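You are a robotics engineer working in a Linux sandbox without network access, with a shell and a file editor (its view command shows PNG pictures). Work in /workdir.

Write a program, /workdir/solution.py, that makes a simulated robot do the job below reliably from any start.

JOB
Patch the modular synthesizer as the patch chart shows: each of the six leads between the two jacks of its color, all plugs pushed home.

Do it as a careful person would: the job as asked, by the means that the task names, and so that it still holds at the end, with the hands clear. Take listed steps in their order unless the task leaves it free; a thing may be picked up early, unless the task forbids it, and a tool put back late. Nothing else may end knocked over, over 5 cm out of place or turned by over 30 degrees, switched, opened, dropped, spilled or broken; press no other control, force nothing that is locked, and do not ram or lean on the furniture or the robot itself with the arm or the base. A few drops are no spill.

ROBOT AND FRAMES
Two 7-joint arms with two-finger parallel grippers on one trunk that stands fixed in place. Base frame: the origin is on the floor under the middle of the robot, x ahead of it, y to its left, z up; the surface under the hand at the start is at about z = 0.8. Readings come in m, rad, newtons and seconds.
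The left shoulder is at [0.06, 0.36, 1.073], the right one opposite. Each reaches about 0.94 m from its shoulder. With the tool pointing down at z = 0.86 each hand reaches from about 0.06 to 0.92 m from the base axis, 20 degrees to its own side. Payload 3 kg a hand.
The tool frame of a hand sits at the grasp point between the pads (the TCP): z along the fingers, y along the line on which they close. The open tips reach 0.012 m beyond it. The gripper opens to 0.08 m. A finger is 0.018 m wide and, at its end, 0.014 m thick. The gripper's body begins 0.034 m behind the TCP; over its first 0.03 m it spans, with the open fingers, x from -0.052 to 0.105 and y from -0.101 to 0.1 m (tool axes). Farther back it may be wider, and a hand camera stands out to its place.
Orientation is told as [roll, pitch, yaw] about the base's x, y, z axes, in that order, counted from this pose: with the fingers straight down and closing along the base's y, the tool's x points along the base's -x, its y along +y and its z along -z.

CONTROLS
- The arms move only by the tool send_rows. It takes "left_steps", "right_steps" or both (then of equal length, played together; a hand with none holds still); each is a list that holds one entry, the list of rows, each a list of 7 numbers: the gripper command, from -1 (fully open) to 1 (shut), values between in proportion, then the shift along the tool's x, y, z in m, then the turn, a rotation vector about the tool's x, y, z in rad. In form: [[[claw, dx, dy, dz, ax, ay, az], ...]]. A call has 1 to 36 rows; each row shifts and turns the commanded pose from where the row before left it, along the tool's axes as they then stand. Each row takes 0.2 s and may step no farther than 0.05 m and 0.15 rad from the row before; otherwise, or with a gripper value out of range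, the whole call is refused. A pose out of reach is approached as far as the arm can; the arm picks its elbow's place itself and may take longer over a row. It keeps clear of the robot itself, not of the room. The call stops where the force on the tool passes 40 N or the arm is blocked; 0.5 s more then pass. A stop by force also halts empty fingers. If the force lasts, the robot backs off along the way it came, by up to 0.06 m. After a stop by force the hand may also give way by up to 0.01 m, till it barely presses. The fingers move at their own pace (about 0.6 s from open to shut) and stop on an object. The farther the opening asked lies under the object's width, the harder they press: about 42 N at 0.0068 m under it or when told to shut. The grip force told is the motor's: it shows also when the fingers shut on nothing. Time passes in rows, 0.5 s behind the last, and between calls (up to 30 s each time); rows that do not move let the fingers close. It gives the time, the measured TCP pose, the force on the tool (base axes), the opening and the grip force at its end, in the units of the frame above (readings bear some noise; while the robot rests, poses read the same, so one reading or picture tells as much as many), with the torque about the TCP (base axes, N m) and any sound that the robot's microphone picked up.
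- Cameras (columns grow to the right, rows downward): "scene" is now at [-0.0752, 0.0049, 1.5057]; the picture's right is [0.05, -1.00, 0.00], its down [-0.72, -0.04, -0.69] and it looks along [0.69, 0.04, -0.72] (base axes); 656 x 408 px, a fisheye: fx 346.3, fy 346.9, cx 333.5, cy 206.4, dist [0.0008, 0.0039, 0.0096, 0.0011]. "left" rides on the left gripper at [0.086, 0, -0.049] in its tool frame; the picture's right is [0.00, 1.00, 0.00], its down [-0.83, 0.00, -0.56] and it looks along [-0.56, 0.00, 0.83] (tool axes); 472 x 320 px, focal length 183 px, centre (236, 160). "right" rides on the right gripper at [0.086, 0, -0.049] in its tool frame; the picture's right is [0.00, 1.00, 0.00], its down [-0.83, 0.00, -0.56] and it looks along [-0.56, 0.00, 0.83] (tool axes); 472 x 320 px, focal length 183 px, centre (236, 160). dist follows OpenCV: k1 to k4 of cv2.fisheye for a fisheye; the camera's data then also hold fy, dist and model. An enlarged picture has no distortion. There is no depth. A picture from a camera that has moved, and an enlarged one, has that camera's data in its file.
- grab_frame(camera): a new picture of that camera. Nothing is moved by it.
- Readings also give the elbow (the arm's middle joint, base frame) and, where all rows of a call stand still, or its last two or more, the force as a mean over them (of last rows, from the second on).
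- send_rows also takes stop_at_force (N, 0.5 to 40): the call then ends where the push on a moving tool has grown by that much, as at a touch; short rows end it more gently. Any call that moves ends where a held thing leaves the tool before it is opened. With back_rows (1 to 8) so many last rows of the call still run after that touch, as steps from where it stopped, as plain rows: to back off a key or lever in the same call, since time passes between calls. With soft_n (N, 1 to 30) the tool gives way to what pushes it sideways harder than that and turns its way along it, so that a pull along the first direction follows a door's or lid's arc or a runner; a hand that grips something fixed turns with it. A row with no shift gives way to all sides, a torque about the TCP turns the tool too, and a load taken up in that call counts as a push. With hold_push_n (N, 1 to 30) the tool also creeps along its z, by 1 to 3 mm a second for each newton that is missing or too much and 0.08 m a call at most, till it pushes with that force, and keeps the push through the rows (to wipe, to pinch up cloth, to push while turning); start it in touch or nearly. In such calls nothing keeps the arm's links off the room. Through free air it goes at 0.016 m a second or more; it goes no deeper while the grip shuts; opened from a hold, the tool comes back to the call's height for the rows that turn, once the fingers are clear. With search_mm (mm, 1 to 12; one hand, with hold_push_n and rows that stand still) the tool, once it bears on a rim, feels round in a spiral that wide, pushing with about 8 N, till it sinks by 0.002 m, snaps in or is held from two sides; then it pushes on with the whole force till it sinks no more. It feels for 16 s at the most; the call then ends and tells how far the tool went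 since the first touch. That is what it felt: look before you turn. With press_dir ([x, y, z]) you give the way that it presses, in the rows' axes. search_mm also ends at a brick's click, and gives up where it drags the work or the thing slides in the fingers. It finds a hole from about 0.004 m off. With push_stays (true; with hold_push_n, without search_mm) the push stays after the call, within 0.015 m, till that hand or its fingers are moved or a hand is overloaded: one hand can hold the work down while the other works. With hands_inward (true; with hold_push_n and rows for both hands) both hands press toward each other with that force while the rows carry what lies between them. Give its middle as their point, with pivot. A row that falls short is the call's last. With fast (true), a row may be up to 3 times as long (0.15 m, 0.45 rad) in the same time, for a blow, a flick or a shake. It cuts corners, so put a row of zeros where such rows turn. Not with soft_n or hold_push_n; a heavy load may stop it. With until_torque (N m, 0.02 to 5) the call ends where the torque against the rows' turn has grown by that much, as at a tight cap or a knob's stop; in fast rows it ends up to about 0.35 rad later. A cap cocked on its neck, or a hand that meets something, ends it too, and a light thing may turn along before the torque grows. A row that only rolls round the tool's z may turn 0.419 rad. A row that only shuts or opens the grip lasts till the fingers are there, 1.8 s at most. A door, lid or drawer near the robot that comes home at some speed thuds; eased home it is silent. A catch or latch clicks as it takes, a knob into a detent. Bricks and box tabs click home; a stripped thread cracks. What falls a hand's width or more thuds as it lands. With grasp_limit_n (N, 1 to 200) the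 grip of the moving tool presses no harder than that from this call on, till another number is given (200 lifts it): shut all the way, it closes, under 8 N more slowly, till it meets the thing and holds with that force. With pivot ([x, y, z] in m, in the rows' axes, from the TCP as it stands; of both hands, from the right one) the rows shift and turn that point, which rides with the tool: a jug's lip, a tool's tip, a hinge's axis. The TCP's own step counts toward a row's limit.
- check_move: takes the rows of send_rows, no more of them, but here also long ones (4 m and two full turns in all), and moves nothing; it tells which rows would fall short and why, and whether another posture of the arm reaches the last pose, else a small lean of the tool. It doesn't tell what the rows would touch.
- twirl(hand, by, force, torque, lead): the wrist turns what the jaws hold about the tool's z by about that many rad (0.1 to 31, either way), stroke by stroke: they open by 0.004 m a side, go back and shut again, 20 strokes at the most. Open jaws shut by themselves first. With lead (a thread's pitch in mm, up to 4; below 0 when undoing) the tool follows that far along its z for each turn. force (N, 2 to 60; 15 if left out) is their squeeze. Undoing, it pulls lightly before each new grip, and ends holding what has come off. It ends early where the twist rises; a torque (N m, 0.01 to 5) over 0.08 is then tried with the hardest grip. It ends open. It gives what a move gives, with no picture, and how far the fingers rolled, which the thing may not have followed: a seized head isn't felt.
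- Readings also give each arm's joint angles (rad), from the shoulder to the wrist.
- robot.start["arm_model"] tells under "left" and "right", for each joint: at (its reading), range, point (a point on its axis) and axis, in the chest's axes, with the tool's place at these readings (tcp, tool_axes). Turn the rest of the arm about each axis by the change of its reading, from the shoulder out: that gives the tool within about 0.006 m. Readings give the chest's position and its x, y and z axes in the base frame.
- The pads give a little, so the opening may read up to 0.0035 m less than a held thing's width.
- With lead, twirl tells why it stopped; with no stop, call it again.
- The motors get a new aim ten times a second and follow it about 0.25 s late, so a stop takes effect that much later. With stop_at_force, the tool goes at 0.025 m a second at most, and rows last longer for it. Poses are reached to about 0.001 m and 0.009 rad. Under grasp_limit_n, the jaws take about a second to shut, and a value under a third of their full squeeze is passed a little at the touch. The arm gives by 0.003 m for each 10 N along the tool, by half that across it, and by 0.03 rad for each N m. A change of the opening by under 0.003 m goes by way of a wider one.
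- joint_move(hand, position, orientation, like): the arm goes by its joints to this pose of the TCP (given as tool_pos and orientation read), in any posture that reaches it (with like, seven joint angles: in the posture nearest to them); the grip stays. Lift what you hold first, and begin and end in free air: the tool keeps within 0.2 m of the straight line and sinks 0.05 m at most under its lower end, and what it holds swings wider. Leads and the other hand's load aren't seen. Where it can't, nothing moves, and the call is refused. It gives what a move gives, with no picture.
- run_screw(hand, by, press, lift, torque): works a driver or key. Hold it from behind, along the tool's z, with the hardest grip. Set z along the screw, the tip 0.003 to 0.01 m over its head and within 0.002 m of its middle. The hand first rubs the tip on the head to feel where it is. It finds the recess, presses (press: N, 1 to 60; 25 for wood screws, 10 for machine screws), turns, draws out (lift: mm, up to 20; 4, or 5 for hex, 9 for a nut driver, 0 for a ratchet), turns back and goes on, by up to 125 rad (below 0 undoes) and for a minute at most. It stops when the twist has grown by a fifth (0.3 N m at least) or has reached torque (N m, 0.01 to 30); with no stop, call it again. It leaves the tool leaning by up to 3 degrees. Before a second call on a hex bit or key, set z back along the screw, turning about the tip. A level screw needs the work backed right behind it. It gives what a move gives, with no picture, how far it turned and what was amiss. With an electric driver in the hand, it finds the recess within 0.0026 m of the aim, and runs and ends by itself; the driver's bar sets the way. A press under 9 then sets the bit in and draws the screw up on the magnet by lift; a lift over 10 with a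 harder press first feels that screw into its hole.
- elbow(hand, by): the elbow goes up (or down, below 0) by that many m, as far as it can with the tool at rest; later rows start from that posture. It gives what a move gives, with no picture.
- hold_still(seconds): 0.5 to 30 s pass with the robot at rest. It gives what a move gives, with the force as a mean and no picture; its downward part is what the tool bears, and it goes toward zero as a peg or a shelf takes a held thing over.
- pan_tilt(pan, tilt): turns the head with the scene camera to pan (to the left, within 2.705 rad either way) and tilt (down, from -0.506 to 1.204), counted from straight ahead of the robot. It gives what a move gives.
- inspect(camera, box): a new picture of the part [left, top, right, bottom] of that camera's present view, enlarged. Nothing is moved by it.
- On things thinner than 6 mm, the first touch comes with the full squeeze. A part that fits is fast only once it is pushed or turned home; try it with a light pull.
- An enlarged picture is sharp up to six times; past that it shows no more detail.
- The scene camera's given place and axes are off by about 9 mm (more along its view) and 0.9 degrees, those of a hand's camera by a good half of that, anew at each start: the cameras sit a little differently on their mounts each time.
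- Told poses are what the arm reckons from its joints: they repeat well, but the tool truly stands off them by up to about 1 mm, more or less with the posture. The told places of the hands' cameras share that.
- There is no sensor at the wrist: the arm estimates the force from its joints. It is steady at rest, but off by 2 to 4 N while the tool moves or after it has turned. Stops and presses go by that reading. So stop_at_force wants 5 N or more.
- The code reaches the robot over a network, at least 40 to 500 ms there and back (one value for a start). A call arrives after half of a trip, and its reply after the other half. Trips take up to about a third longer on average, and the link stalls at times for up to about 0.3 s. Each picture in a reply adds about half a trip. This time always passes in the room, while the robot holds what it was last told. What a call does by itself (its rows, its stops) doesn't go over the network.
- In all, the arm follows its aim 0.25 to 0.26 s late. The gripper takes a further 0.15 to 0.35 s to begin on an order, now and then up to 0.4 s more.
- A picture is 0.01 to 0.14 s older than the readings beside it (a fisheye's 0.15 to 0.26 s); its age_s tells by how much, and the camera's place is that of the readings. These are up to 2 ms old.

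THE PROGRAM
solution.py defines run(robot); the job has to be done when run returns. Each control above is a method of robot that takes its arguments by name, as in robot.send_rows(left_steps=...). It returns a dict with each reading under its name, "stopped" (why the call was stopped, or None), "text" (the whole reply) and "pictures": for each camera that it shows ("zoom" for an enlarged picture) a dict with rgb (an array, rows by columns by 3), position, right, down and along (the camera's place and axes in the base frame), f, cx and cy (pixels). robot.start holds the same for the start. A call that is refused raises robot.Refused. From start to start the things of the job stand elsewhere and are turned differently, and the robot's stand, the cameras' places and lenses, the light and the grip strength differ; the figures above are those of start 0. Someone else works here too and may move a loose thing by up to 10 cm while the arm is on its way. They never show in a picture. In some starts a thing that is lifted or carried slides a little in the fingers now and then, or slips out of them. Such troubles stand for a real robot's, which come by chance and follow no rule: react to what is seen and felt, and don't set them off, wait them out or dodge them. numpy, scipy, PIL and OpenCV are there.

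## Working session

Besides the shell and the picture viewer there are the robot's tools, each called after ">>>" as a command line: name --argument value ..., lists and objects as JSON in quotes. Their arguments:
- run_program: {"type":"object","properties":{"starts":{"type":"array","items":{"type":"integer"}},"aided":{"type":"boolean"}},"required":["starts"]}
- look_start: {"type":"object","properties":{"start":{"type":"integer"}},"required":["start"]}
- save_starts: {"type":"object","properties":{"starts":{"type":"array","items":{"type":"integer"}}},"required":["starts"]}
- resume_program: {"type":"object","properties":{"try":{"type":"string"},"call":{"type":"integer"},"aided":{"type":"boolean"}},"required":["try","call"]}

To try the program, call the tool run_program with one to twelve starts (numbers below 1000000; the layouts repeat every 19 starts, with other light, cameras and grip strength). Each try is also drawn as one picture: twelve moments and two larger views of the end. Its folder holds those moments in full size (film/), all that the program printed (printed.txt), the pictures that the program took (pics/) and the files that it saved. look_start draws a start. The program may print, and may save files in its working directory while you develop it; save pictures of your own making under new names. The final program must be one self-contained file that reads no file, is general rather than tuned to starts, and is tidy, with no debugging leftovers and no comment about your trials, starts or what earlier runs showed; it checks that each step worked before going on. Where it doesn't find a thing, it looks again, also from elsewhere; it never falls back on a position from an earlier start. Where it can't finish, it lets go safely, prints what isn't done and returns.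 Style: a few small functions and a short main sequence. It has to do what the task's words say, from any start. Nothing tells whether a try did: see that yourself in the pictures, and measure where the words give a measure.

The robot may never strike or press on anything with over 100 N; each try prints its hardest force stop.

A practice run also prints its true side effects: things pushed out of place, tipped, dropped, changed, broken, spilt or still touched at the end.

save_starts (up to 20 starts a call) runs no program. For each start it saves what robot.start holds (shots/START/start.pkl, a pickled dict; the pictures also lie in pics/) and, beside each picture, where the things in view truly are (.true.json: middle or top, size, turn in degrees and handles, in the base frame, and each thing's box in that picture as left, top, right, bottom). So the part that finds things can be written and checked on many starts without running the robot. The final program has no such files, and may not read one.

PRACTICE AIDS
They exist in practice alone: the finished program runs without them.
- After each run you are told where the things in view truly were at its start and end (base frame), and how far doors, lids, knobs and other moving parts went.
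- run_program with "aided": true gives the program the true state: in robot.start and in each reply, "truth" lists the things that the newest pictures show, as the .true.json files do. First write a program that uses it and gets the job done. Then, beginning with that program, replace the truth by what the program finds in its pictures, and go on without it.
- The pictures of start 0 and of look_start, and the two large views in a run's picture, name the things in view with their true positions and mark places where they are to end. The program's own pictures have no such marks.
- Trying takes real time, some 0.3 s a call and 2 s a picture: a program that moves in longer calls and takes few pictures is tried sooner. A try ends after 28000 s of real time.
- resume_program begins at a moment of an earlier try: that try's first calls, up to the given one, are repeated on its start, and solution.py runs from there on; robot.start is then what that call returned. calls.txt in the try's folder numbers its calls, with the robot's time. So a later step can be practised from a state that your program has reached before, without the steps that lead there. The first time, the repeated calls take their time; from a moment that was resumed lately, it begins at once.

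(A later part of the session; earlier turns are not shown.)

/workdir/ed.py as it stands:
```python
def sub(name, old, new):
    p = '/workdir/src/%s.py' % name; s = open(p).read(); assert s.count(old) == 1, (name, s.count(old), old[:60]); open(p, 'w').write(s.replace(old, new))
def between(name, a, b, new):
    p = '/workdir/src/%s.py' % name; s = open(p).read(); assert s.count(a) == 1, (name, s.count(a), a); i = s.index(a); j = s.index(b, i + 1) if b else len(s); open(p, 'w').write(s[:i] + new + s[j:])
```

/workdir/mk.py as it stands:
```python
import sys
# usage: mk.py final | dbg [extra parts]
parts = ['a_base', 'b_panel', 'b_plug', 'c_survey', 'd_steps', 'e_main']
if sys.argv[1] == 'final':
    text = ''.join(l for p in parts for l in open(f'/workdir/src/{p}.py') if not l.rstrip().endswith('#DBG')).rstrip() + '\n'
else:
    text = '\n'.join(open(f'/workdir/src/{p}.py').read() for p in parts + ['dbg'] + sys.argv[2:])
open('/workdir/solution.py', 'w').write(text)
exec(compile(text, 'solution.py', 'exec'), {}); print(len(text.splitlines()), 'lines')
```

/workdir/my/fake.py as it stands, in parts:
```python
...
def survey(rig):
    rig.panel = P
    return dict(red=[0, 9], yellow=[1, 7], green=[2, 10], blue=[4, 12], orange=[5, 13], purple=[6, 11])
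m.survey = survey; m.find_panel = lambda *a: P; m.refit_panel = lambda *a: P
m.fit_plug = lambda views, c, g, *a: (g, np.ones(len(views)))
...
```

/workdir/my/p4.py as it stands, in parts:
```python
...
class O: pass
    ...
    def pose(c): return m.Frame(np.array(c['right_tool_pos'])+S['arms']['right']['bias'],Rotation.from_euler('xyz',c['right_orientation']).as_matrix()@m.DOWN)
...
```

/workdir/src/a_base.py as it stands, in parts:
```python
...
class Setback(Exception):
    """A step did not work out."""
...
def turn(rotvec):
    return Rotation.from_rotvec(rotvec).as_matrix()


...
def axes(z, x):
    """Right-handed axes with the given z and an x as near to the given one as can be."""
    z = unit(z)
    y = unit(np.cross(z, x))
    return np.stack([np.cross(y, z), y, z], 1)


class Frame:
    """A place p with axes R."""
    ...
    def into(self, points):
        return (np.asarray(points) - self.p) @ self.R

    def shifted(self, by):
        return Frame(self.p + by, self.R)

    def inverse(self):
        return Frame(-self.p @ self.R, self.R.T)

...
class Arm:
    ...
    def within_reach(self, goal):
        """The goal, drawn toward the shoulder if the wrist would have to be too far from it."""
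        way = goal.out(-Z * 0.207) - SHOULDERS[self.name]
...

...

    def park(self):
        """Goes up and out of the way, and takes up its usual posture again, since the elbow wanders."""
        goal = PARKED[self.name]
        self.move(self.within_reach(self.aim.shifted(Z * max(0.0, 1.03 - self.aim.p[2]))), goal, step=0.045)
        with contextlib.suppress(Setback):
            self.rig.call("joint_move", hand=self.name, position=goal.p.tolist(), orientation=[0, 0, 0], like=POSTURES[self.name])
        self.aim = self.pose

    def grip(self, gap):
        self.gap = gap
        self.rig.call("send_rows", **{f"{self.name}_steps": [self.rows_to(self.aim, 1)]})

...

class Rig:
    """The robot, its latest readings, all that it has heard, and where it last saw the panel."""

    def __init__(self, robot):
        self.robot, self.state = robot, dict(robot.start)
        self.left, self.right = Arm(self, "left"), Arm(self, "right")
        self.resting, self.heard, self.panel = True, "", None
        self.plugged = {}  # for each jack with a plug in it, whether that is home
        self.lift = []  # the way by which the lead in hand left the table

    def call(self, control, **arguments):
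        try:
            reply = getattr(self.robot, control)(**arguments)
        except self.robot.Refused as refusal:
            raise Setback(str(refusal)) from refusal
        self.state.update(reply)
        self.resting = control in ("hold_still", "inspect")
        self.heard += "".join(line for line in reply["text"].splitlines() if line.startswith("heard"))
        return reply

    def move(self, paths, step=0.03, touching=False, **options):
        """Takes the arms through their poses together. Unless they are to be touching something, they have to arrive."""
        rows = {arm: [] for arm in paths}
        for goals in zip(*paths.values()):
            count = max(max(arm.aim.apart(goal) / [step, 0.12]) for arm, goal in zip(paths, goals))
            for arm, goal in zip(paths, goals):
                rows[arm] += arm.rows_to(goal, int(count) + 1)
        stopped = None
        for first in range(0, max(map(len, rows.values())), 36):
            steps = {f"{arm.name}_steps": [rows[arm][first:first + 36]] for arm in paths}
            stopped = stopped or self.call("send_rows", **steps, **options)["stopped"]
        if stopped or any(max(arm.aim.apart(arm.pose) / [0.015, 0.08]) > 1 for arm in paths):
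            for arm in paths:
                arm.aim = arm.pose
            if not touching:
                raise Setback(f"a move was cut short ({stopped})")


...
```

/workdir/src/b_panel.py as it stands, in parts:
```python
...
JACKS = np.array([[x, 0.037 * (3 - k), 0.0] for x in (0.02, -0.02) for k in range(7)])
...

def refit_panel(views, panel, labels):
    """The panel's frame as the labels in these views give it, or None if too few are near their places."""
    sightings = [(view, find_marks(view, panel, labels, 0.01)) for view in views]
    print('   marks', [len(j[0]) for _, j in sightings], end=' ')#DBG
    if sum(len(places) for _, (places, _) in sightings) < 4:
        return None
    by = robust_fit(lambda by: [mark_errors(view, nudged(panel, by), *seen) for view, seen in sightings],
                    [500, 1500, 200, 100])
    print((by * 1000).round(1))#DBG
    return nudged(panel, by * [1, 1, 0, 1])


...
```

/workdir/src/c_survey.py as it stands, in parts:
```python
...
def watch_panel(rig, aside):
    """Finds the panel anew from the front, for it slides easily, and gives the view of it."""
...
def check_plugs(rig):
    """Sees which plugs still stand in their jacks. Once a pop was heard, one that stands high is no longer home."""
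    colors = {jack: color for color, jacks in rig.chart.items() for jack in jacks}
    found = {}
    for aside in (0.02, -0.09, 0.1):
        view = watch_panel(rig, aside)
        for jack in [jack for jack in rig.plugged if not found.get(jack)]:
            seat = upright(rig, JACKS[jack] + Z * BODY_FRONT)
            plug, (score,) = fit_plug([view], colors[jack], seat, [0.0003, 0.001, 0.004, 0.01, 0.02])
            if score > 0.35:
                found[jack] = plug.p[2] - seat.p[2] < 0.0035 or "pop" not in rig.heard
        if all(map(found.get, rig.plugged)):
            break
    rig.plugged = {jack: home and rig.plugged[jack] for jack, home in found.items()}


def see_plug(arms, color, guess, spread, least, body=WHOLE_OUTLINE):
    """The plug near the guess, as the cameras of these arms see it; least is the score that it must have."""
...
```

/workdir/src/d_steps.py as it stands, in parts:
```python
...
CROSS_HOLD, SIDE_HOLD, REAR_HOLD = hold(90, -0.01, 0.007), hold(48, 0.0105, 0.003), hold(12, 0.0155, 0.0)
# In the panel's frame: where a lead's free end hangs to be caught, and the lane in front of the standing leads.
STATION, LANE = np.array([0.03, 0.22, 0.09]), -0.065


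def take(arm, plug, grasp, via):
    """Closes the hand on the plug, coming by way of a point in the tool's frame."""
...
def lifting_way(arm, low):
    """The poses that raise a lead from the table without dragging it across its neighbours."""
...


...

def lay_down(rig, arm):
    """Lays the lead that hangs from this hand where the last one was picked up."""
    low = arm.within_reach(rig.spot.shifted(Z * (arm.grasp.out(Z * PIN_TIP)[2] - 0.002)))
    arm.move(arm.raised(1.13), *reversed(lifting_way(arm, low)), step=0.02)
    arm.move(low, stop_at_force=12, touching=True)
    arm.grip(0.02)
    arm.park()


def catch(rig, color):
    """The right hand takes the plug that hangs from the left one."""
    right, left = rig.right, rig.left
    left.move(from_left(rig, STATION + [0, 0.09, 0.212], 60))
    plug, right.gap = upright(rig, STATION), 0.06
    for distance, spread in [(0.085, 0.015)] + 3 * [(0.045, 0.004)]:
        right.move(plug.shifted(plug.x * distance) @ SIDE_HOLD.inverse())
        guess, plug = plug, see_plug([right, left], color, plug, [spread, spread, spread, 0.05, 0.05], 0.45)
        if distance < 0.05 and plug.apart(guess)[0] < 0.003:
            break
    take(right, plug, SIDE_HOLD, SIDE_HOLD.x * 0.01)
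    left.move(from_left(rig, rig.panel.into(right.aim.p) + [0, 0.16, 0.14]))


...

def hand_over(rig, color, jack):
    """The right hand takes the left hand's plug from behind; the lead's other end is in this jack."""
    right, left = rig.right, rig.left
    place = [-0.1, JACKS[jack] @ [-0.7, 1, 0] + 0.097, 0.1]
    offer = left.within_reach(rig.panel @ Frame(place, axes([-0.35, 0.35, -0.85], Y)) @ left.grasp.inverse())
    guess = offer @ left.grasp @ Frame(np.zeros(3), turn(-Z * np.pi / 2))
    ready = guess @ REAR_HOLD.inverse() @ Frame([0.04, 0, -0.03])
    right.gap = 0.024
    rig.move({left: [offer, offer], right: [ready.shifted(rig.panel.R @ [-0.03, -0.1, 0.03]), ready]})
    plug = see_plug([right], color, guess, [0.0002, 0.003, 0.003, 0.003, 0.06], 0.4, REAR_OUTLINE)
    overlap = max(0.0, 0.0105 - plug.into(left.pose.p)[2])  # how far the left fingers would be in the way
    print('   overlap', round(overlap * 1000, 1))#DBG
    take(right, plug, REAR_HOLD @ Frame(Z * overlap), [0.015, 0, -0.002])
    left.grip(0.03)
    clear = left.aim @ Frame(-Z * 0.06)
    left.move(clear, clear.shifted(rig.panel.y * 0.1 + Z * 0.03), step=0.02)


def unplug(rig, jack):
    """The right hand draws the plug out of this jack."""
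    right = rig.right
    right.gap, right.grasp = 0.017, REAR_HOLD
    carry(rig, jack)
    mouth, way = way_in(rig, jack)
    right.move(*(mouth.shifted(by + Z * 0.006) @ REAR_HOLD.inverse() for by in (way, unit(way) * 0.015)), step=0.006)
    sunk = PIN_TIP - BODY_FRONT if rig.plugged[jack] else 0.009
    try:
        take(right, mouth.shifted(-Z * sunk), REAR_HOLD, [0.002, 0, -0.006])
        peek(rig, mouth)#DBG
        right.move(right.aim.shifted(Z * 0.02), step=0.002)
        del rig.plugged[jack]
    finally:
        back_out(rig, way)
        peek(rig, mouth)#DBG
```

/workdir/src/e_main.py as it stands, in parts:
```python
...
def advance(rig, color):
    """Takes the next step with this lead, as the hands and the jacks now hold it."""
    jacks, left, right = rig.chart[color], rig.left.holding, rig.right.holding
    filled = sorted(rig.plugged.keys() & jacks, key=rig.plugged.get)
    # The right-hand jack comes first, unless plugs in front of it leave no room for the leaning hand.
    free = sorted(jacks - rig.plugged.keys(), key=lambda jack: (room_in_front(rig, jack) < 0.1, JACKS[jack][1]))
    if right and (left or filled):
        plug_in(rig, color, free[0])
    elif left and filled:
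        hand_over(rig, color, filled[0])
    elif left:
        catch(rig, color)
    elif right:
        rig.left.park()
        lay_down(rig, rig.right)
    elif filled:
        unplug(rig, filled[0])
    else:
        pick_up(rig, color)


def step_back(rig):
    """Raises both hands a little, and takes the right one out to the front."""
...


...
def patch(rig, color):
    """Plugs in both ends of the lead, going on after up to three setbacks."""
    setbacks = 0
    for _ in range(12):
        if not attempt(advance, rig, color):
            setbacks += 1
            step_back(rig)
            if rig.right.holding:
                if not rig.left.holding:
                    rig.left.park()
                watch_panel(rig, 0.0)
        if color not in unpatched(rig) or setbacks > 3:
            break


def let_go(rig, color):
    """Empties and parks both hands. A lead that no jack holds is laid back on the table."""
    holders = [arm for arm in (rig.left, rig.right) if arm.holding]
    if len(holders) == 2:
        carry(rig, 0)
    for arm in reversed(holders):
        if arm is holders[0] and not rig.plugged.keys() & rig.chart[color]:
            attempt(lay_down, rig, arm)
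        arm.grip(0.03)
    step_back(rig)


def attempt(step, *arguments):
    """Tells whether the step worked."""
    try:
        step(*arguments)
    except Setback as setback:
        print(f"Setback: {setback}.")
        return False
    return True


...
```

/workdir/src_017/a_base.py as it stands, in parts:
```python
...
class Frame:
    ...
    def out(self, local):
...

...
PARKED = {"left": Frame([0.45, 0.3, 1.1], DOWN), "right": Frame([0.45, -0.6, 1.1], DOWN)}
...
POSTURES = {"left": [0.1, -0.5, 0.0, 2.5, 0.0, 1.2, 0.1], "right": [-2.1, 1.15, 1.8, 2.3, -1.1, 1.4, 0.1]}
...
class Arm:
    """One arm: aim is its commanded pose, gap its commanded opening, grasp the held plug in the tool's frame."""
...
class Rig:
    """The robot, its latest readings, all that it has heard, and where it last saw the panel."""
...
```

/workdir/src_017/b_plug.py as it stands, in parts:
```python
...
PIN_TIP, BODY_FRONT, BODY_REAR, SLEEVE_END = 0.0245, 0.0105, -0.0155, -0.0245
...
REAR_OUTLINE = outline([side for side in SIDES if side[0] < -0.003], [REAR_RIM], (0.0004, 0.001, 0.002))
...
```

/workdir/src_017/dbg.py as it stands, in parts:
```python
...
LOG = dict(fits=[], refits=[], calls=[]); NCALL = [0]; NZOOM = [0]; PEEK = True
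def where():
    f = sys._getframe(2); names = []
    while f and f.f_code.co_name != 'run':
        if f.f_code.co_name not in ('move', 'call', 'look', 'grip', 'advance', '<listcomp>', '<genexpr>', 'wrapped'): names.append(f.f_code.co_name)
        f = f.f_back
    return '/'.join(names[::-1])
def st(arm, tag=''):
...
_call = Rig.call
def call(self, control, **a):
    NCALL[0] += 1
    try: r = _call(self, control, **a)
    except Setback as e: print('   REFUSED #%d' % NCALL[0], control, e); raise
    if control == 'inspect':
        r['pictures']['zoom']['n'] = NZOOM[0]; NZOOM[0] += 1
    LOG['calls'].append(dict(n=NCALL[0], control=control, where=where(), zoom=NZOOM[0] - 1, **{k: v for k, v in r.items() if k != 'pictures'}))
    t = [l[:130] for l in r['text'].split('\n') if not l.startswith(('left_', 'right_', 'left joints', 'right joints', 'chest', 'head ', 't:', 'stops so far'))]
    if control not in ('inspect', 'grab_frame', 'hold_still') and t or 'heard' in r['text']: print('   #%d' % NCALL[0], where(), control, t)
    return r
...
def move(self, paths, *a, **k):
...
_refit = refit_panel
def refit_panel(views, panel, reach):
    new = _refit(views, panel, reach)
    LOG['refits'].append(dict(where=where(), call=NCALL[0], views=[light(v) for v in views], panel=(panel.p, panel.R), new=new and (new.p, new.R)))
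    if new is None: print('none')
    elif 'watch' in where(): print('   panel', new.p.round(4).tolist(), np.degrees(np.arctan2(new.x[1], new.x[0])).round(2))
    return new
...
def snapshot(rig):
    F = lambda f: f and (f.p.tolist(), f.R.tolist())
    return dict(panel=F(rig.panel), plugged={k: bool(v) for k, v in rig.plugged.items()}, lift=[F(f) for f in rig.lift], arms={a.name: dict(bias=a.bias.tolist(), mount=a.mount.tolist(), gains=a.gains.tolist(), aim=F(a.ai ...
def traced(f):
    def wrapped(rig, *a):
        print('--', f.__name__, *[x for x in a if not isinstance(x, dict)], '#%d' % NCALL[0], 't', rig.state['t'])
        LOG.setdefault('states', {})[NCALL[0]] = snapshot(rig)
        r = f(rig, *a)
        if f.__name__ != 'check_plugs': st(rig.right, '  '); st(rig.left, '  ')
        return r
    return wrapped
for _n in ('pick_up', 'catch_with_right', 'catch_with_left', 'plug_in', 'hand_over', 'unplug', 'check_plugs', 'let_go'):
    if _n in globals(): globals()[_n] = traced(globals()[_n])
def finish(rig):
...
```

```bash
cd /workdir && python - <<'E'
from ed import *
between('a_base','    def park(self):','    def grip(self','''    def raised(self, height):
        return self.within_reach(self.aim.shifted(Z * max(0.0, height - self.aim.p[2])))

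    def park(self):
        """Goes up and out of the way, and takes up its usual posture again, since the elbow wanders."""
        goal = PARKED[self.name]
        self.move(self.raised(1.03), goal, step=0.045, touching=True)
        with contextlib.suppress(Setback):
            self.rig.call("joint_move", hand=self.name, position=goal.p.tolist(), orientation=[0, 0, 0],
                          like=POSTURES[self.name])
        self.aim = self.pose

''')
between('a_base','class Rig:','    def call(self','''class Rig:
    """The robot with its latest readings, and what it knows of the job."""

    def __init__(self, robot):
        self.robot, self.state, self.resting = robot, dict(robot.start), True
        self.left, self.right = Arm(self, "left"), Arm(self, "right")
        self.panel, self.labels = None, []
        self.chart = {}  # the two jacks of each color
        self.plugged = {}  # for each jack with a plug in it, whether that is home
        self.heard = ""  # the sounds since the plugs were last checked
        self.spot = None  # the left hand's pose where it last took a lead from the table

''')
sub('a_base','''                raise Setback(f"a move was cut short ({stopped})")
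''','''                raise Setback(f"a move was cut short ({stopped or 'out of reach'})")

    def park(self):
        self.left.park()
        self.right.park()
''')
sub('c_survey','< 0.0035 or','< 0.004 or')
sub('c_survey','''    rig.plugged = {jack: home and rig.plugged[jack] for jack, home in found.items()}
''','''    rig.plugged, rig.heard = {jack: home and rig.plugged[jack] for jack, home in found.items()}, ""
''')
sub('d_steps','''STATION, LANE = np.array([0.03, 0.22, 0.09]), -0.065
''','''STATION, LANE = np.array([0.03, 0.22, 0.09]), -0.065
# A plug's axes as the left hand passes it on; the right hand holds it a quarter turn farther round.
PASSING, QUARTER = axes([-0.35, 0.35, -0.85], Y), Frame(np.zeros(3), turn(-Z * np.pi / 2))
''')
between('d_steps','def lay_down(','def catch(','''def lay_down(rig):
    """Lays the lead in hand where the last one was picked up."""
    arm, other = (rig.left, rig.right) if rig.left.holding else (rig.right, rig.left)
    rig.move({arm: [arm.raised(1.12)], other: [other.raised(1.08)]}, step=0.02)
    other.grip(0.06)
    other.park()
    low = arm.within_reach(rig.spot.shifted(Z * (arm.grasp.out(Z * PIN_TIP)[2] - 0.004)))
    arm.move(*reversed(lifting_way(arm, low)), step=0.02, touching=True)
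    arm.move(low, step=0.005, stop_at_force=12, touching=True)


''')
between('d_steps','def hand_over(','def unplug(','''def take_over(arm, giver, plug, grasp, via):
    """Takes the plug from the other hand, far enough along it to keep clear of that hand's fingers."""
    between = plug.into(giver.pose.p)[2] - grasp.inverse().p[2]
    print('   between', round(between * 1000, 1))#DBG
    take(arm, plug, grasp @ Frame(Z * np.sign(between) * max(0.0, 0.026 - abs(between))), via)
    giver.grip(0.03)


def hand_over(rig, color, jack):
    """The right hand takes the left hand's plug from behind; the lead's other end is in this jack."""
    right, left = rig.right, rig.left
    place = [-0.1, JACKS[jack] @ [-0.7, 1, 0] + 0.097, 0.1]
    offer = left.within_reach(rig.panel @ Frame(place, PASSING) @ left.grasp.inverse())
    guess = offer @ left.grasp @ QUARTER
    ready = guess @ REAR_HOLD.inverse() @ Frame([0.04, 0, -0.03])
    right.gap = 0.024
    rig.move({left: [offer, offer], right: [ready.shifted(rig.panel.R @ [-0.03, -0.1, 0.03]), ready]})
    plug = see_plug([right], color, guess, [0.0002, 0.003, 0.003, 0.003, 0.06], 0.35, REAR_OUTLINE)
    take_over(right, left, plug, REAR_HOLD, [0.015, 0, -0.002])
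    clear = left.aim @ Frame(-Z * 0.06)
    left.move(clear, clear.shifted(rig.panel.y * 0.1 + Z * 0.03), step=0.02)


def hand_back(rig, color):
    """The left hand takes the plug by which the lead hangs from the right one."""
    right, left = rig.right, rig.left
    guess = rig.panel @ Frame([-0.08, 0.17, 0.27], PASSING)
    ready = guess @ CROSS_HOLD.inverse() @ Frame(-Z * 0.04)
    left.gap = 0.03
    rig.move({right: [right.raised(1.1), guess @ QUARTER @ right.grasp.inverse()],
              left: [ready.shifted(Y * 0.1), ready]}, step=0.015)
    plug = see_plug([right, left], color, guess, [0.001, 0.003, 0.003, 0.01, 0.06], 0.3)
    take_over(left, right, plug, CROSS_HOLD, -Z * 0.016)
    clear = right.aim @ Frame([0.04, 0, -0.03])
    right.move(clear, clear.shifted(rig.panel.R @ [-0.03, -0.1, 0.0]), step=0.015)


''')
sub('e_main','''        rig.left.park()
        lay_down(rig, rig.right)
''','''        hand_back(rig, color)
''')
sub('e_main','watch_panel(rig, 0.0)','watch_panel(rig, JACKS[rig.chart[color], 1].mean())')
between('e_main','def let_go(','def attempt(','''def let_go(rig, color):
    """Empties both hands. A lead that no jack holds is first laid back on the table."""
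    holders = [arm for arm in (rig.left, rig.right) if arm.holding]
    if holders and not rig.plugged.keys() & rig.chart[color]:
        attempt(lay_down, rig)
    for arm in holders:
        arm.grip(0.02)
    step_back(rig)


''')
sub('dbg','def refit_panel(views, panel, reach):\n    new = _refit(views, panel, reach)','def refit_panel(views, panel, labels):\n    new = _refit(views, panel, labels)')
sub('dbg',"lift=[F(f) for f in rig.lift]","spot=F(rig.spot), chart=rig.chart")
sub('dbg',"'catch_with_right', 'catch_with_left', ","'catch', 'hand_back', 'lay_down', ")
sub('dbg',", 'let_go')",")")
sub('dbg',"'advance', ","'advance', 'attempt', 'patch', ")
sub('dbg',"""        if f.__name__ != 'check_plugs': st(rig.right, '  '); st(rig.left, '  ')
""","""        if f.__name__ != 'check_plugs': st(rig.right, '  '); st(rig.left, '  ')
        else: print('plugged', {k: int(v) for k, v in rig.plugged.items()}); LOG['labels'] = rig.labels
""")
open('src/dbg.py','a').write('''_run = run; RIG = []
_init = Rig.__init__
def init(self, robot): _init(self, robot); RIG.append(self)
Rig.__init__ = init
def run(robot):
    try: _run(robot)
    except Exception:
        import traceback; print(traceback.format_exc())
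    finish(RIG[0])
''')
E
sed -i 's/    return dict(red=\[0, 9\]/    rig.chart = dict(red=[0, 9]/; s/m.find_panel = lambda \*a: P;/m.find_panel = lambda *a: (P, 1);/' my/fake.py
python mk.py dbg && python my/fake.py 0.69 -0.39 | grep -v "^   [lr] \|fit \|peek" | head -70
```

```text
992 lines
   #1 park/park send_rows ['']
   #2 park/park joint_move ['']
   #3 park/park send_rows ['']
   #4 park/park joint_move ['']
-- check_plugs #4 t 5.0
   #5 check_plugs/watch_panel send_rows ['']
plugged {}
-- pick_up purple #7 t 8.9
      clamped find_lying_plug [-0.004  0.002 -0.001]
   #8 pick_up/find_lying_plug send_rows ['']
      clamped from_above [-0.032  0.009  0.002]
      clamped from_above [-0.029  0.008  0.002]
      clamped from_above [-0.025  0.007  0.002]
      clamped from_above [-0.022  0.006  0.002]
      clamped from_above [-0.019  0.005  0.002]
      clamped from_above [-0.015  0.004  0.001]
      clamped from_above [-0.012  0.003  0.001]
      clamped from_above [-0.009  0.003  0.001]
      clamped from_above [-0.006  0.002  0.001]
      clamped from_above [-0.003  0.001  0.   ]
      clamped from_above [-0.  0.  0.]
      clamped <genexpr> [-0.002  0.001 -0.   ]
   #12 pick_up send_rows ['']
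      clamped from_above [-0.032  0.009  0.002]
      clamped from_above [-0.029  0.008  0.002]
      clamped from_above [-0.025  0.007  0.002]
      clamped from_above [-0.022  0.006  0.002]
      clamped from_above [-0.019  0.005  0.002]
      clamped from_above [-0.015  0.004  0.001]
      clamped from_above [-0.012  0.003  0.001]
      clamped from_above [-0.009  0.003  0.001]
      clamped from_above [-0.006  0.002  0.001]
      clamped from_above [-0.003  0.001  0.   ]
      clamped from_above [-0.  0.  0.]
   #15 pick_up send_rows ['']
   #16 pick_up send_rows ['']
   #17 pick_up send_rows ['']
   #18 pick_up/take send_rows ['']
   #19 pick_up/take send_rows ['']
      clamped lifting_way [-0.008  0.002 -0.001]
      clamped lifting_way [-0.058  0.026 -0.017]
   #20 pick_up send_rows ['']
-- catch purple #20 t 30.5
   #21 catch send_rows ['']
   #22 catch send_rows ['']
   #26 catch send_rows ['']
   #30 catch/take send_rows ['']
   #31 catch/take send_rows ['']
   #32 catch send_rows ['']
-- plug_in purple 6 #32 t 44.5
   #33 plug_in/carry send_rows ['']
      clamped from_left [-0.01   0.009  0.   ]
   #36 plug_in/carry send_rows ['']
   #40 plug_in send_rows ['']
   #44 plug_in/push_home send_rows ['']
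   #45 plug_in/push_home send_rows ['heard: snap']
   pushed [-0.  0. 21.] [0. 0. 0.]
   #46 plug_in/push_home send_rows ['heard: snap']
   #47 plug_in send_rows ['heard: snap']
   #48 plug_in/back_out send_rows ['']
-- hand_over purple 6 #48 t 68.5
      clamped hand_over [-0.014  0.016  0.002]
   #49 hand_over send_rows ['']
   between 25.5
   #52 hand_over/take_over/take send_rows ['']
   #53 hand_over/take_over/take send_rows ['']
   #54 hand_over/take_over send_rows ['']
   #55 hand_over send_rows ['']
-- plug_in purple 11 #55 t 81.6
   #56 plug_in/carry send_rows ['']Exception ignored on flushing sys.stdout:
BrokenPipeError: [Errno 32] Broken pipe
```

```bash
cd /workdir && sed -i 's/0.026 - abs(between)/0.0255 - abs(between)/' src/d_steps.py && python mk.py dbg && python my/fake.py 0.62 -0.2 | grep "^--\|Setback\|Error\|END\|Not done\|plugged" | cut -c1-90 | tail -12
```

```text
992 lines
-- hand_over green 10 #344 t 494.1
-- plug_in green 2 #351 t 507.4
-- check_plugs #374 t 540.7
plugged {6: 1, 11: 1, 13: 1, 5: 1, 12: 1, 4: 1, 1: 1, 7: 1, 10: 1, 2: 1}
-- pick_up red #377 t 545.6
-- catch red #390 t 566.0
-- plug_in red 9 #402 t 580.2
-- hand_over red 9 #418 t 600.6
-- plug_in red 0 #425 t 613.9
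-- check_plugs #448 t 650.0
plugged {6: 1, 11: 1, 13: 1, 5: 1, 12: 1, 4: 1, 1: 1, 7: 1, 10: 1, 2: 1, 9: 1, 0: 1}
END t 659.3 calls 455 zooms 121
```

>>> run_program --starts '[26,29,37,54,22,31]'

```text
start 26: the program ran to its end; ended at 801 s after 531 calls; force stops 1, the hardest at 40 N; side effects: none; picture: runs/018_start26/film.png
truly, at the start (base frame, m): green patch lead middle [0.594, 0.049, 0.803]; green plug middle [0.576, 0.187, 0.806], turned -174.0 degrees; green plug middle [0.603, -0.091, 0.806], turned -174.0 degrees; orange patch lead middle [0.637, 0.032, 0.803]; orange plug middle [0.629, 0.171, 0.806], turned -179.0 degrees; orange plug middle [0.635, -0.108, 0.806], turned -179.0 degrees; red patch lead middle [0.684, 0.026, 0.803]; red plug middle [0.683, 0.166, 0.806], turned 179.0 degrees; red plug middle [0.676, -0.113, 0.806], turned 179.0 degrees; purple patch lead middle [0.715, 0.029, 0.803]; purple plug middle [0.71, 0.168, 0.806], turned 180.0 degrees; purple plug middle [0.71, -0.111, 0.806], turned 180.0 degrees; yellow patch lead middle [0.757, 0.014, 0.803]; yellow plug middle [0.754, 0.154, 0.806], turned 179.0 degrees; yellow plug middle [0.751, -0.125, 0.806], turned 179.0 degrees; blue patch lead middle [0.796, 0.033, 0.803]
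truly, at the end (base frame, m): green patch lead middle [0.666, -0.317, 0.911]; green plug middle [0.666, -0.274, 0.851], turned 177.0 degrees; green plug middle [0.624, -0.309, 0.851], turned -176.0 degrees; orange patch lead middle [0.659, -0.426, 0.914]; orange plug middle [0.66, -0.385, 0.851], turned 178.0 degrees; orange plug middle [0.618, -0.42, 0.851], turned -179.0 degrees; red patch lead middle [0.645, -0.247, 0.926]; red plug middle [0.67, -0.201, 0.851], turned 137.0 degrees; red plug middle [0.625, -0.272, 0.851], turned -176.0 degrees; purple patch lead middle [0.666, -0.386, 0.915]; purple plug middle [0.622, -0.346, 0.851], turned 177.0 degrees; purple plug middle [0.658, -0.422, 0.851], turned -175.0 degrees; yellow patch lead middle [0.674, -0.226, 0.915]; yellow plug middle [0.629, -0.199, 0.851], turned 178.0 degrees; yellow plug middle [0.667, -0.237, 0.851], turned -178.0 degrees; blue patch lead middle [0.644, -0.387, 0.923]
0.3] [ 0.2 -1.7] [0.47]
   fit check_plugs purple z153 [-0.1  0.3 -1.2] [-0.1 -0.6] [0.68]
   fit check_plugs orange z153 [-0.  -0.1 -1.6] [-0.1 -0.2] [0.77]
   fit check_plugs orange z153 [-0.1 -0.  -0.2] [-0.3 -0.5] [0.62]
   fit check_plugs blue z153 [-0.1  0.  -1. ] [ 0.2 -0.9] [0.83]
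   fit check_plugs blue z153 [0.1 0.6 1.6] [0.2 0.2] [0.71]
   fit check_plugs yellow z153 [ 0.   0.1 -0.4] [0.3 1. ] [0.75]
   fit check_plugs yellow z153 [-0.1 -0.1 -0.4] [-0.1  0.4] [0.82]
   fit check_plugs green z153 [-0.  -0.1 -1.4] [0.1 0.5] [0.64]
   fit check_plugs green z153 [-0.1  0.4 -0.1] [-0.2  0.9] [0.25]
   fit check_plugs red z153 [ 0.  -0.8 -0.8] [-0.2 -1.6] [0.61]
   fit check_plugs red z153 [-0.1 -0.1 -0.1] [-0.6  0.2] [0.65]
   marks [10] [-0.4 -0.   0.2  0.2]
   panel [0.6417, -0.3098, 0.8408] -2.82
   fit check_plugs green z154 [-0.1  0.2 -0.4] [-0.1  1. ] [0.8]
plugged {6: 1, 11: 1, 13: 1, 5: 1, 12: 1, 4: 1, 1: 1, 7: 1, 10: 1, 9: 1, 0: 1, 2: 1}
END t 801.4 calls 531 zooms 155

start 29: the program ran to its end; ended at 764 s after 536 calls; force stops 0; side effects: none; picture: runs/018_start29/film.png
truly, at the start (base frame, m): green patch lead middle [0.608, 0.146, 0.803]; green plug middle [0.609, 0.285, 0.806], turned 177.0 degrees; green plug middle [0.596, 0.006, 0.806], turned 177.0 degrees; orange patch lead middle [0.651, 0.117, 0.803]; orange plug middle [0.646, 0.256, 0.806], turned -180.0 degrees; orange plug middle [0.647, -0.023, 0.806], turned -180.0 degrees; red patch lead middle [0.682, 0.164, 0.803]; red plug middle [0.674, 0.303, 0.806], turned -179.0 degrees; red plug middle [0.68, 0.024, 0.806], turned -179.0 degrees; purple patch lead middle [0.715, 0.129, 0.803]; purple plug middle [0.71, 0.268, 0.806], turned 180.0 degrees; purple plug middle [0.71, -0.011, 0.806], turned 180.0 degrees; yellow patch lead middle [0.751, 0.125, 0.803]; yellow plug middle [0.749, 0.265, 0.806], turned 179.0 degrees; yellow plug middle [0.742, -0.014, 0.806], turned 179.0 degrees; blue patch lead middle [0.782, 0.112, 0.803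]
truly, at the end (base frame, m): green patch lead middle [0.639, -0.256, 0.913]; green plug middle [0.639, -0.215, 0.851], turned 176.0 degrees; green plug middle [0.598, -0.25, 0.851], turned -174.0 degrees; orange patch lead middle [0.634, -0.369, 0.911]; orange plug middle [0.635, -0.325, 0.851], turned 177.0 degrees; orange plug middle [0.593, -0.361, 0.851], turned -178.0 degrees; red patch lead middle [0.62, -0.186, 0.927]; red plug middle [0.643, -0.141, 0.851], turned 138.0 degrees; red plug middle [0.599, -0.213, 0.851], turned 180.0 degrees; purple patch lead middle [0.646, -0.325, 0.913]; purple plug middle [0.596, -0.287, 0.857], turned -177.0 degrees; purple plug middle [0.633, -0.363, 0.851], turned -173.0 degrees; yellow patch lead middle [0.645, -0.169, 0.919]; yellow plug middle [0.602, -0.139, 0.851], turned 179.0 degrees; yellow plug middle [0.641, -0.178, 0.851], turned -175.0 degrees; blue patch lead middle [0.62, -0.329, 0.922]
- check_plugs #529 t 752.2
   marks [12] [-0.8  0.5  0.  -3.1]
   panel [0.618, -0.2513, 0.8396] -2.51
   fit check_plugs purple z158 [-0.1 -0.1 -1.2] [ 0.2 -2.3] [0.52]
   fit check_plugs purple z158 [-0.2  0.1 -8.3] [ 0.3 -1. ] [0.77]
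   fit check_plugs orange z158 [-0.1  0.1 -0.8] [-0.3 -0.6] [0.8]
   fit check_plugs orange z158 [-0.1  0.2  1.4] [-0.2 -0.6] [0.72]
   fit check_plugs blue z158 [-0.   0.3 -1.6] [ 0.1 -0.7] [0.85]
   fit check_plugs blue z158 [0.1 0.7 0.8] [0.2 0.8] [0.74]
   fit check_plugs yellow z158 [0.1 0.3 0.9] [0.3 1. ] [0.72]
   fit check_plugs yellow z158 [ 0.1 -0.1 -0.7] [0.4 0.8] [0.81]
   fit check_plugs green z158 [-0.1  0.1 -0.4] [-0.2 -0.1] [0.74]
   fit check_plugs green z158 [-0.1  0.   0.1] [-0.2  0. ] [0.36]
   fit check_plugs red z158 [-0.  -0.8 -0.2] [-0.2 -2. ] [0.56]
   fit check_plugs red z158 [-0.1 -0.1  0. ] [-0.2  0.6] [0.76]
plugged {6: 1, 11: 1, 13: 1, 5: 1, 12: 1, 4: 1, 1: 1, 7: 1, 10: 1, 2: 1, 9: 1, 0: 1}
END t 763.8 calls 536 zooms 159

start 37: the program ran to its end; ended at 837 s after 535 calls; force stops 2, the hardest at 40 N; side effects: none; picture: runs/018_start37/film.png
truly, at the start (base frame, m): green patch lead middle [0.596, 0.128, 0.803]; green plug middle [0.579, 0.266, 0.806], turned -175.0 degrees; green plug middle [0.602, -0.012, 0.806], turned -175.0 degrees; orange patch lead middle [0.648, 0.158, 0.803]; orange plug middle [0.644, 0.297, 0.806], turned 179.0 degrees; orange plug middle [0.64, 0.019, 0.806], turned 179.0 degrees; red patch lead middle [0.681, 0.136, 0.803]; red plug middle [0.677, 0.276, 0.806], turned 179.0 degrees; red plug middle [0.674, -0.003, 0.806], turned 179.0 degrees; purple patch lead middle [0.714, 0.124, 0.803]; purple plug middle [0.715, 0.263, 0.806], turned 177.0 degrees; purple plug middle [0.702, -0.015, 0.806], turned 177.0 degrees; yellow patch lead middle [0.818, 0.15, 0.803]; yellow plug middle [0.814, 0.289, 0.806], turned 180.0 degrees; yellow plug middle [0.813, 0.01,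 0.806], turned 180.0 degrees; blue patch lead middle [0.782, 0.134, 0.803]
truly, at the end (base frame, m): green patch lead middle [0.659, -0.239, 0.911]; green plug middle [0.657, -0.197, 0.851], turned -179.0 degrees; green plug middle [0.618, -0.234, 0.851], turned -175.0 degrees; orange patch lead middle [0.661, -0.352, 0.908]; orange plug middle [0.658, -0.308, 0.851], turned 178.0 degrees; orange plug middle [0.618, -0.345, 0.851], turned -172.0 degrees; red patch lead middle [0.634, -0.171, 0.926]; red plug middle [0.657, -0.123, 0.851], turned 138.0 degrees; red plug middle [0.617, -0.197, 0.851], turned -173.0 degrees; purple patch lead middle [0.671, -0.304, 0.906]; purple plug middle [0.618, -0.271, 0.851], turned -178.0 degrees; purple plug middle [0.658, -0.345, 0.851], turned -176.0 degrees; yellow patch lead middle [0.664, -0.147, 0.916]; yellow plug middle [0.617, -0.123, 0.851], turned -179.0 degrees; yellow plug middle [0.657, -0.16, 0.851], turned -171.0 degrees; blue patch lead middle [0.643, -0.31, 0.924]

-- check_plugs #528 t 822.8
   marks [14] [-0.4  0.  -0.1 -0.4]
   panel [0.6375, -0.2349, 0.8397] 0.19
   fit check_plugs purple z157 [-0.  -0.4  1.3] [ 0.  -2.2] [0.59]
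   fit check_plugs purple z157 [-0.1  0.1 -0.4] [-0.3 -0.7] [0.74]
   fit check_plugs orange z157 [-0.1  0.2 -0.2] [-0.3 -0.7] [0.83]
   fit check_plugs orange z157 [-0.1  0.2 -0. ] [-0.3 -0.5] [0.75]
   fit check_plugs blue z157 [ 0.1  0.1 -1.9] [ 0.1 -0.4] [0.88]
   fit check_plugs blue z157 [0.1 0.6 0.5] [0.4 0.8] [0.8]
   fit check_plugs yellow z157 [0.  0.1 1.3] [0.2 0.8] [0.75]
   fit check_plugs yellow z157 [ 0.1  0.1 -0. ] [ 0.5 -0.1] [0.87]
   fit check_plugs green z157 [-0.1 -0.1  0.2] [-0.5 -0.2] [0.76]
   fit check_plugs green z157 [-0.   0.4  0.6] [0.1 0.7] [0.4]
   fit check_plugs red z157 [-0.  -0.7 -0.2] [ 0.  -1.8] [0.6]
   fit check_plugs red z157 [-0.1  0.1  0.4] [-0.2  0.1] [0.83]
plugged {6: 1, 11: 1, 13: 1, 5: 1, 12: 1, 4: 1, 1: 1, 7: 1, 10: 1, 2: 1, 9: 1, 0: 1}
END t 836.9 calls 535 zooms 158

start 54: the program ran to its end; ended at 874 s after 542 calls; force stops 1, the hardest at 40 N; side effects: none; picture: runs/018_start54/film.png
truly, at the start (base frame, m): green patch lead middle [0.658, 0.064, 0.803]; green plug middle [0.653, 0.204, 0.806], turned 180.0 degrees; green plug middle [0.653, -0.075, 0.806], turned 180.0 degrees; orange patch lead middle [0.693, 0.054, 0.803]; orange plug middle [0.691, 0.194, 0.806], turned 179.0 degrees; orange plug middle [0.685, -0.085, 0.806], turned 179.0 degrees; red patch lead middle [0.729, 0.029, 0.803]; red plug middle [0.726, 0.168, 0.806], turned 179.0 degrees; red plug middle [0.722, -0.111, 0.806], turned 179.0 degrees; purple patch lead middle [0.761, 0.057, 0.803]; purple plug middle [0.758, 0.197, 0.806], turned 179.0 degrees; purple plug middle [0.754, -0.082, 0.806], turned 179.0 degrees; yellow patch lead middle [0.792, -0.013, 0.803]; yellow plug middle [0.788, 0.126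, 0.806], turned 180.0 degrees; yellow plug middle [0.786, -0.153, 0.806], turned 179.0 degrees; blue patch lead middle [0.836, 0.046, 0.803]
truly, at the end (base frame, m): green patch lead middle [0.703, -0.348, 0.91]; green plug middle [0.705, -0.305, 0.851], turned 172.0 degrees; green plug middle [0.661, -0.338, 0.851], turned -178.0 degrees; orange patch lead middle [0.69, -0.459, 0.911]; orange plug middle [0.693, -0.415, 0.851], turned 172.0 degrees; orange plug middle [0.649, -0.448, 0.853], turned -179.0 degrees; red patch lead middle [0.685, -0.278, 0.925]; red plug middle [0.713, -0.232, 0.851], turned 132.0 degrees; red plug middle [0.665, -0.301, 0.851], turned -176.0 degrees; purple patch lead middle [0.699, -0.416, 0.912]; purple plug middle [0.657, -0.374, 0.851], turned 173.0 degrees; purple plug middle [0.688, -0.452, 0.851], turned -179.0 degrees; yellow patch lead middle [0.716, -0.258, 0.914]; yellow plug middle [0.673, -0.227, 0.851], turned 175.0 degrees; yellow plug middle [0.709, -0.268, 0.851], turned 178.0 degrees; blue patch lead middle [0.68, -0.42, 0.92]
 0.1 0.4] [ 0.1 -2.4] [0.58]
   fit check_plugs purple z157 [-0.1  0.9 -0.2] [-0.   0.4] [0.7]
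   fit check_plugs orange z157 [-0.1  0.1 -3.4] [-0.4 -0.3] [0.81]
   fit check_plugs orange z157 [-0.   0.4 -0.8] [-0.4 -0.6] [0.7]
   fit check_plugs blue z157 [-0.2  0.2 -0.9] [ 0.  -1.2] [0.85]
   fit check_plugs blue z157 [-0.   0.6  2.1] [0.  0.2] [0.7]
   fit check_plugs yellow z157 [ 0.1 -0.1 -0.2] [0.3 0.2] [0.73]
   fit check_plugs yellow z157 [ 0.1  0.6 -0.4] [ 0.3 -0.5] [0.82]
   fit check_plugs green z157 [-0.1  0.4 -0.8] [-0.1  0.2] [0.67]
   fit check_plugs green z157 [0.  0.4 0.2] [-0.   0.6] [0.27]
   fit check_plugs red z157 [-0.1  0.3 -2. ] [0.1 0.4] [0.6]
   fit check_plugs red z157 [ 0.   0.2 -0.2] [0.1 0.2] [0.58]
   marks [11] [-0.2 -0.1  0.   0.7]
   panel [0.6794, -0.3392, 0.8406] -6.31
   fit check_plugs green z158 [-0.   0.1 -0.2] [-0.1  0.2] [0.74]
plugged {6: 1, 11: 1, 13: 1, 5: 1, 12: 1, 4: 1, 1: 1, 7: 1, 10: 1, 9: 1, 0: 1, 2: 1}
END t 873.8 calls 542 zooms 159

start 22: the program ran to its end; ended at 856 s after 521 calls; force stops 0; side effects: none; picture: runs/018_start22/film.png
truly, at the start (base frame, m): green patch lead middle [0.586, 0.056, 0.803]; green plug middle [0.587, 0.196, 0.806], turned 177.0 degrees; green plug middle [0.575, -0.083, 0.806], turned 177.0 degrees; orange patch lead middle [0.635, 0.038, 0.803]; orange plug middle [0.618, 0.177, 0.806], turned -175.0 degrees; orange plug middle [0.642, -0.101, 0.806], turned -175.0 degrees; red patch lead middle [0.684, 0.045, 0.803]; red plug middle [0.675, 0.185, 0.806], turned -179.0 degrees; red plug middle [0.682, -0.094, 0.806], turned -179.0 degrees; purple patch lead middle [0.715, 0.029, 0.803]; purple plug middle [0.71, 0.168, 0.806], turned -180.0 degrees; purple plug middle [0.71, -0.11, 0.806], turned 180.0 degrees; yellow patch lead middle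 [0.747, 0.062, 0.803]; yellow plug middle [0.742, 0.202, 0.806], turned -180.0 degrees; yellow plug middle [0.743, -0.077, 0.806], turned -180.0 degrees; blue patch lead middle [0.794, 0.045, 0.803]
truly, at the end (base frame, m): green patch lead middle [0.668, -0.358, 0.911]; green plug middle [0.667, -0.316, 0.851], turned 178.0 degrees; green plug middle [0.626, -0.352, 0.851], turned -176.0 degrees; orange patch lead middle [0.666, -0.468, 0.911]; orange plug middle [0.664, -0.427, 0.851], turned 178.0 degrees; orange plug middle [0.622, -0.463, 0.851], turned -175.0 degrees; red patch lead middle [0.647, -0.289, 0.926]; red plug middle [0.669, -0.242, 0.851], turned 135.0 degrees; red plug middle [0.627, -0.315, 0.851], turned -175.0 degrees; purple patch lead middle [0.671, -0.426, 0.911]; purple plug middle [0.624, -0.388, 0.851], turned -175.0 degrees; purple plug middle [0.663, -0.464, 0.851], turned 179.0 degrees; yellow patch lead middle [0.675, -0.266, 0.914]; yellow plug middle [0.628, -0.241, 0.851], turned -179.0 degrees; yellow plug middle [0.668, -0.279, 0.851], turned -175.0 degrees; blue patch lead middle [0.65, -0.433, 0.92]
2 -0.2] [-0.3 -0.5] [0.62]
   fit check_plugs purple z150 [-0.1  0.5 -3.8] [-0.4  0.5] [0.7]
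   fit check_plugs orange z150 [-0.1  0.  -1. ] [-0.4 -0.1] [0.8]
   fit check_plugs orange z150 [-0.2 -0.  -0.3] [-0.  0.] [0.74]
   fit check_plugs blue z150 [-0.1  0.1 -1.5] [-0. -1.] [0.84]
   fit check_plugs blue z150 [-0.   0.2 -0.4] [-0.2  0. ] [0.65]
   fit check_plugs yellow z150 [ 0.1 -0.2  0.2] [ 0.2 -0.4] [0.69]
   fit check_plugs yellow z150 [ 0.2  0.2 -0.6] [ 0.3 -0.9] [0.79]
   fit check_plugs green z150 [-0.1 -0.1 -1.7] [0.1 0.2] [0.68]
   fit check_plugs green z150 [-0.  -0.2 -2. ] [-0.1 -0.4] [0.29]
   fit check_plugs red z150 [-0.1 -0.9 -1.5] [-0.2 -1.9] [0.45]
   fit check_plugs red z150 [ 0.1  0.  -0.6] [ 0.2 -0.9] [0.52]
   marks [10] [-0.3  0.   0.1  0.3]
   panel [0.6466, -0.3532, 0.8389] -1.63
   fit check_plugs green z151 [0.  0.2 0. ] [0.4 0.8] [0.68]
plugged {6: 1, 11: 1, 13: 1, 5: 1, 12: 1, 4: 1, 1: 1, 7: 1, 10: 1, 9: 1, 0: 1, 2: 1}
END t 856.4 calls 521 zooms 152

start 31: the program ran to its end; ended at 1517 s after 857 calls; force stops 1, the hardest at 40 N; side effects: none; picture: runs/018_start31/film.png
truly, at the start (base frame, m): green patch lead middle [0.546, 0.153, 0.803]; green plug middle [0.546, 0.293, 0.806], turned 178.0 degrees; green plug middle [0.536, 0.014, 0.806], turned 178.0 degrees; orange patch lead middle [0.585, 0.12, 0.803]; orange plug middle [0.58, 0.26, 0.806], turned -180.0 degrees; orange plug middle [0.58, -0.019, 0.806], turned -180.0 degrees; red patch lead middle [0.622, 0.115, 0.803]; red plug middle [0.618, 0.254, 0.806], turned 179.0 degrees; red plug middle [0.615, -0.025, 0.806], turned 179.0 degrees; purple patch lead middle [0.666, 0.143, 0.803]; purple plug middle [0.663, 0.283, 0.806], turned 179.0 degrees; purple plug middle [0.658, 0.004, 0.806], turned 179.0 degrees; yellow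 patch lead middle [0.7, 0.161, 0.803]; yellow plug middle [0.697, 0.3, 0.806], turned 179.0 degrees; yellow plug middle [0.694, 0.021, 0.806], turned 179.0 degrees; blue patch lead middle [0.743, 0.133, 0.803]
truly, at the end (base frame, m): green patch lead middle [0.599, -0.241, 0.912]; green plug middle [0.596, -0.199, 0.851], turned -178.0 degrees; green plug middle [0.557, -0.237, 0.851], turned -178.0 degrees; orange patch lead middle [0.6, -0.352, 0.913]; orange plug middle [0.598, -0.31, 0.851], turned -177.0 degrees; orange plug middle [0.558, -0.348, 0.851], turned -180.0 degrees; red patch lead middle [0.726, 0.236, 0.814]; red plug middle [0.629, 0.256, 0.806], turned 107.0 degrees; red plug middle [0.834, 0.27, 0.838], turned -177.0 degrees; purple patch lead middle [0.604, -0.309, 0.912]; purple plug middle [0.557, -0.273, 0.851], turned -178.0 degrees; purple plug middle [0.598, -0.347, 0.851], turned -177.0 degrees; yellow patch lead middle [0.639, 0.322, 0.821]; yellow plug middle [0.695, 0.309, 0.806], turned -143.0 degrees; yellow plug middle [0.707, 0.276, 0.807], turned 58.0 degrees; blue patch lead middle [0.581, -0.312, 0.924]
99  1.099] F [-1.2, 0.4, 1.3] gap 0.0597 q [-2.2, 1.1, 2.0, 2.2, -0.9, 1.6, 0.2] el [-0.03, -0.61, 1.26]
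   l [0.629 0.256 0.815] F [-1.3, -0.9, -0.1] gap 0.0116 q [-0.2, 0.5, 0.3, 2.1, -0.3, 0.6, 0.4] el [0.29, 0.37, 1.3]
-- check_plugs #850 t 1502.6
   marks [15] [-0.2  0.1 -0.4 -0. ]
   panel [0.577, -0.2351, 0.8404] 0.56
   fit check_plugs purple z229 [-0.   1.   6.5] [-0.4  1.2] [0.48]
   fit check_plugs purple z229 [-0.2  1.  -2.6] [-0.4  1.4] [0.6]
   fit check_plugs orange z229 [-0.1  0.1 -0.7] [-0.3 -0.5] [0.76]
   fit check_plugs orange z229 [-0.1  0.3  0.5] [-0.  -0.5] [0.79]
   fit check_plugs blue z229 [-0.1  0.2 -1.4] [-0.2 -0.4] [0.75]
   fit check_plugs blue z229 [ 0.   0.2 -0.4] [-0.   0.5] [0.73]
   fit check_plugs green z229 [-0.1 -0.2 -1.6] [0.1 0.2] [0.66]
   fit check_plugs green z229 [-0.1 -0.1 -1.4] [-0.  -0.3] [0.66]
plugged {6: 1, 11: 1, 13: 1, 5: 1, 12: 1, 4: 1, 10: 1, 2: 1}
Not done: these leads are not patched: yellow, red
END t 1517.0 calls 857 zooms 230
```

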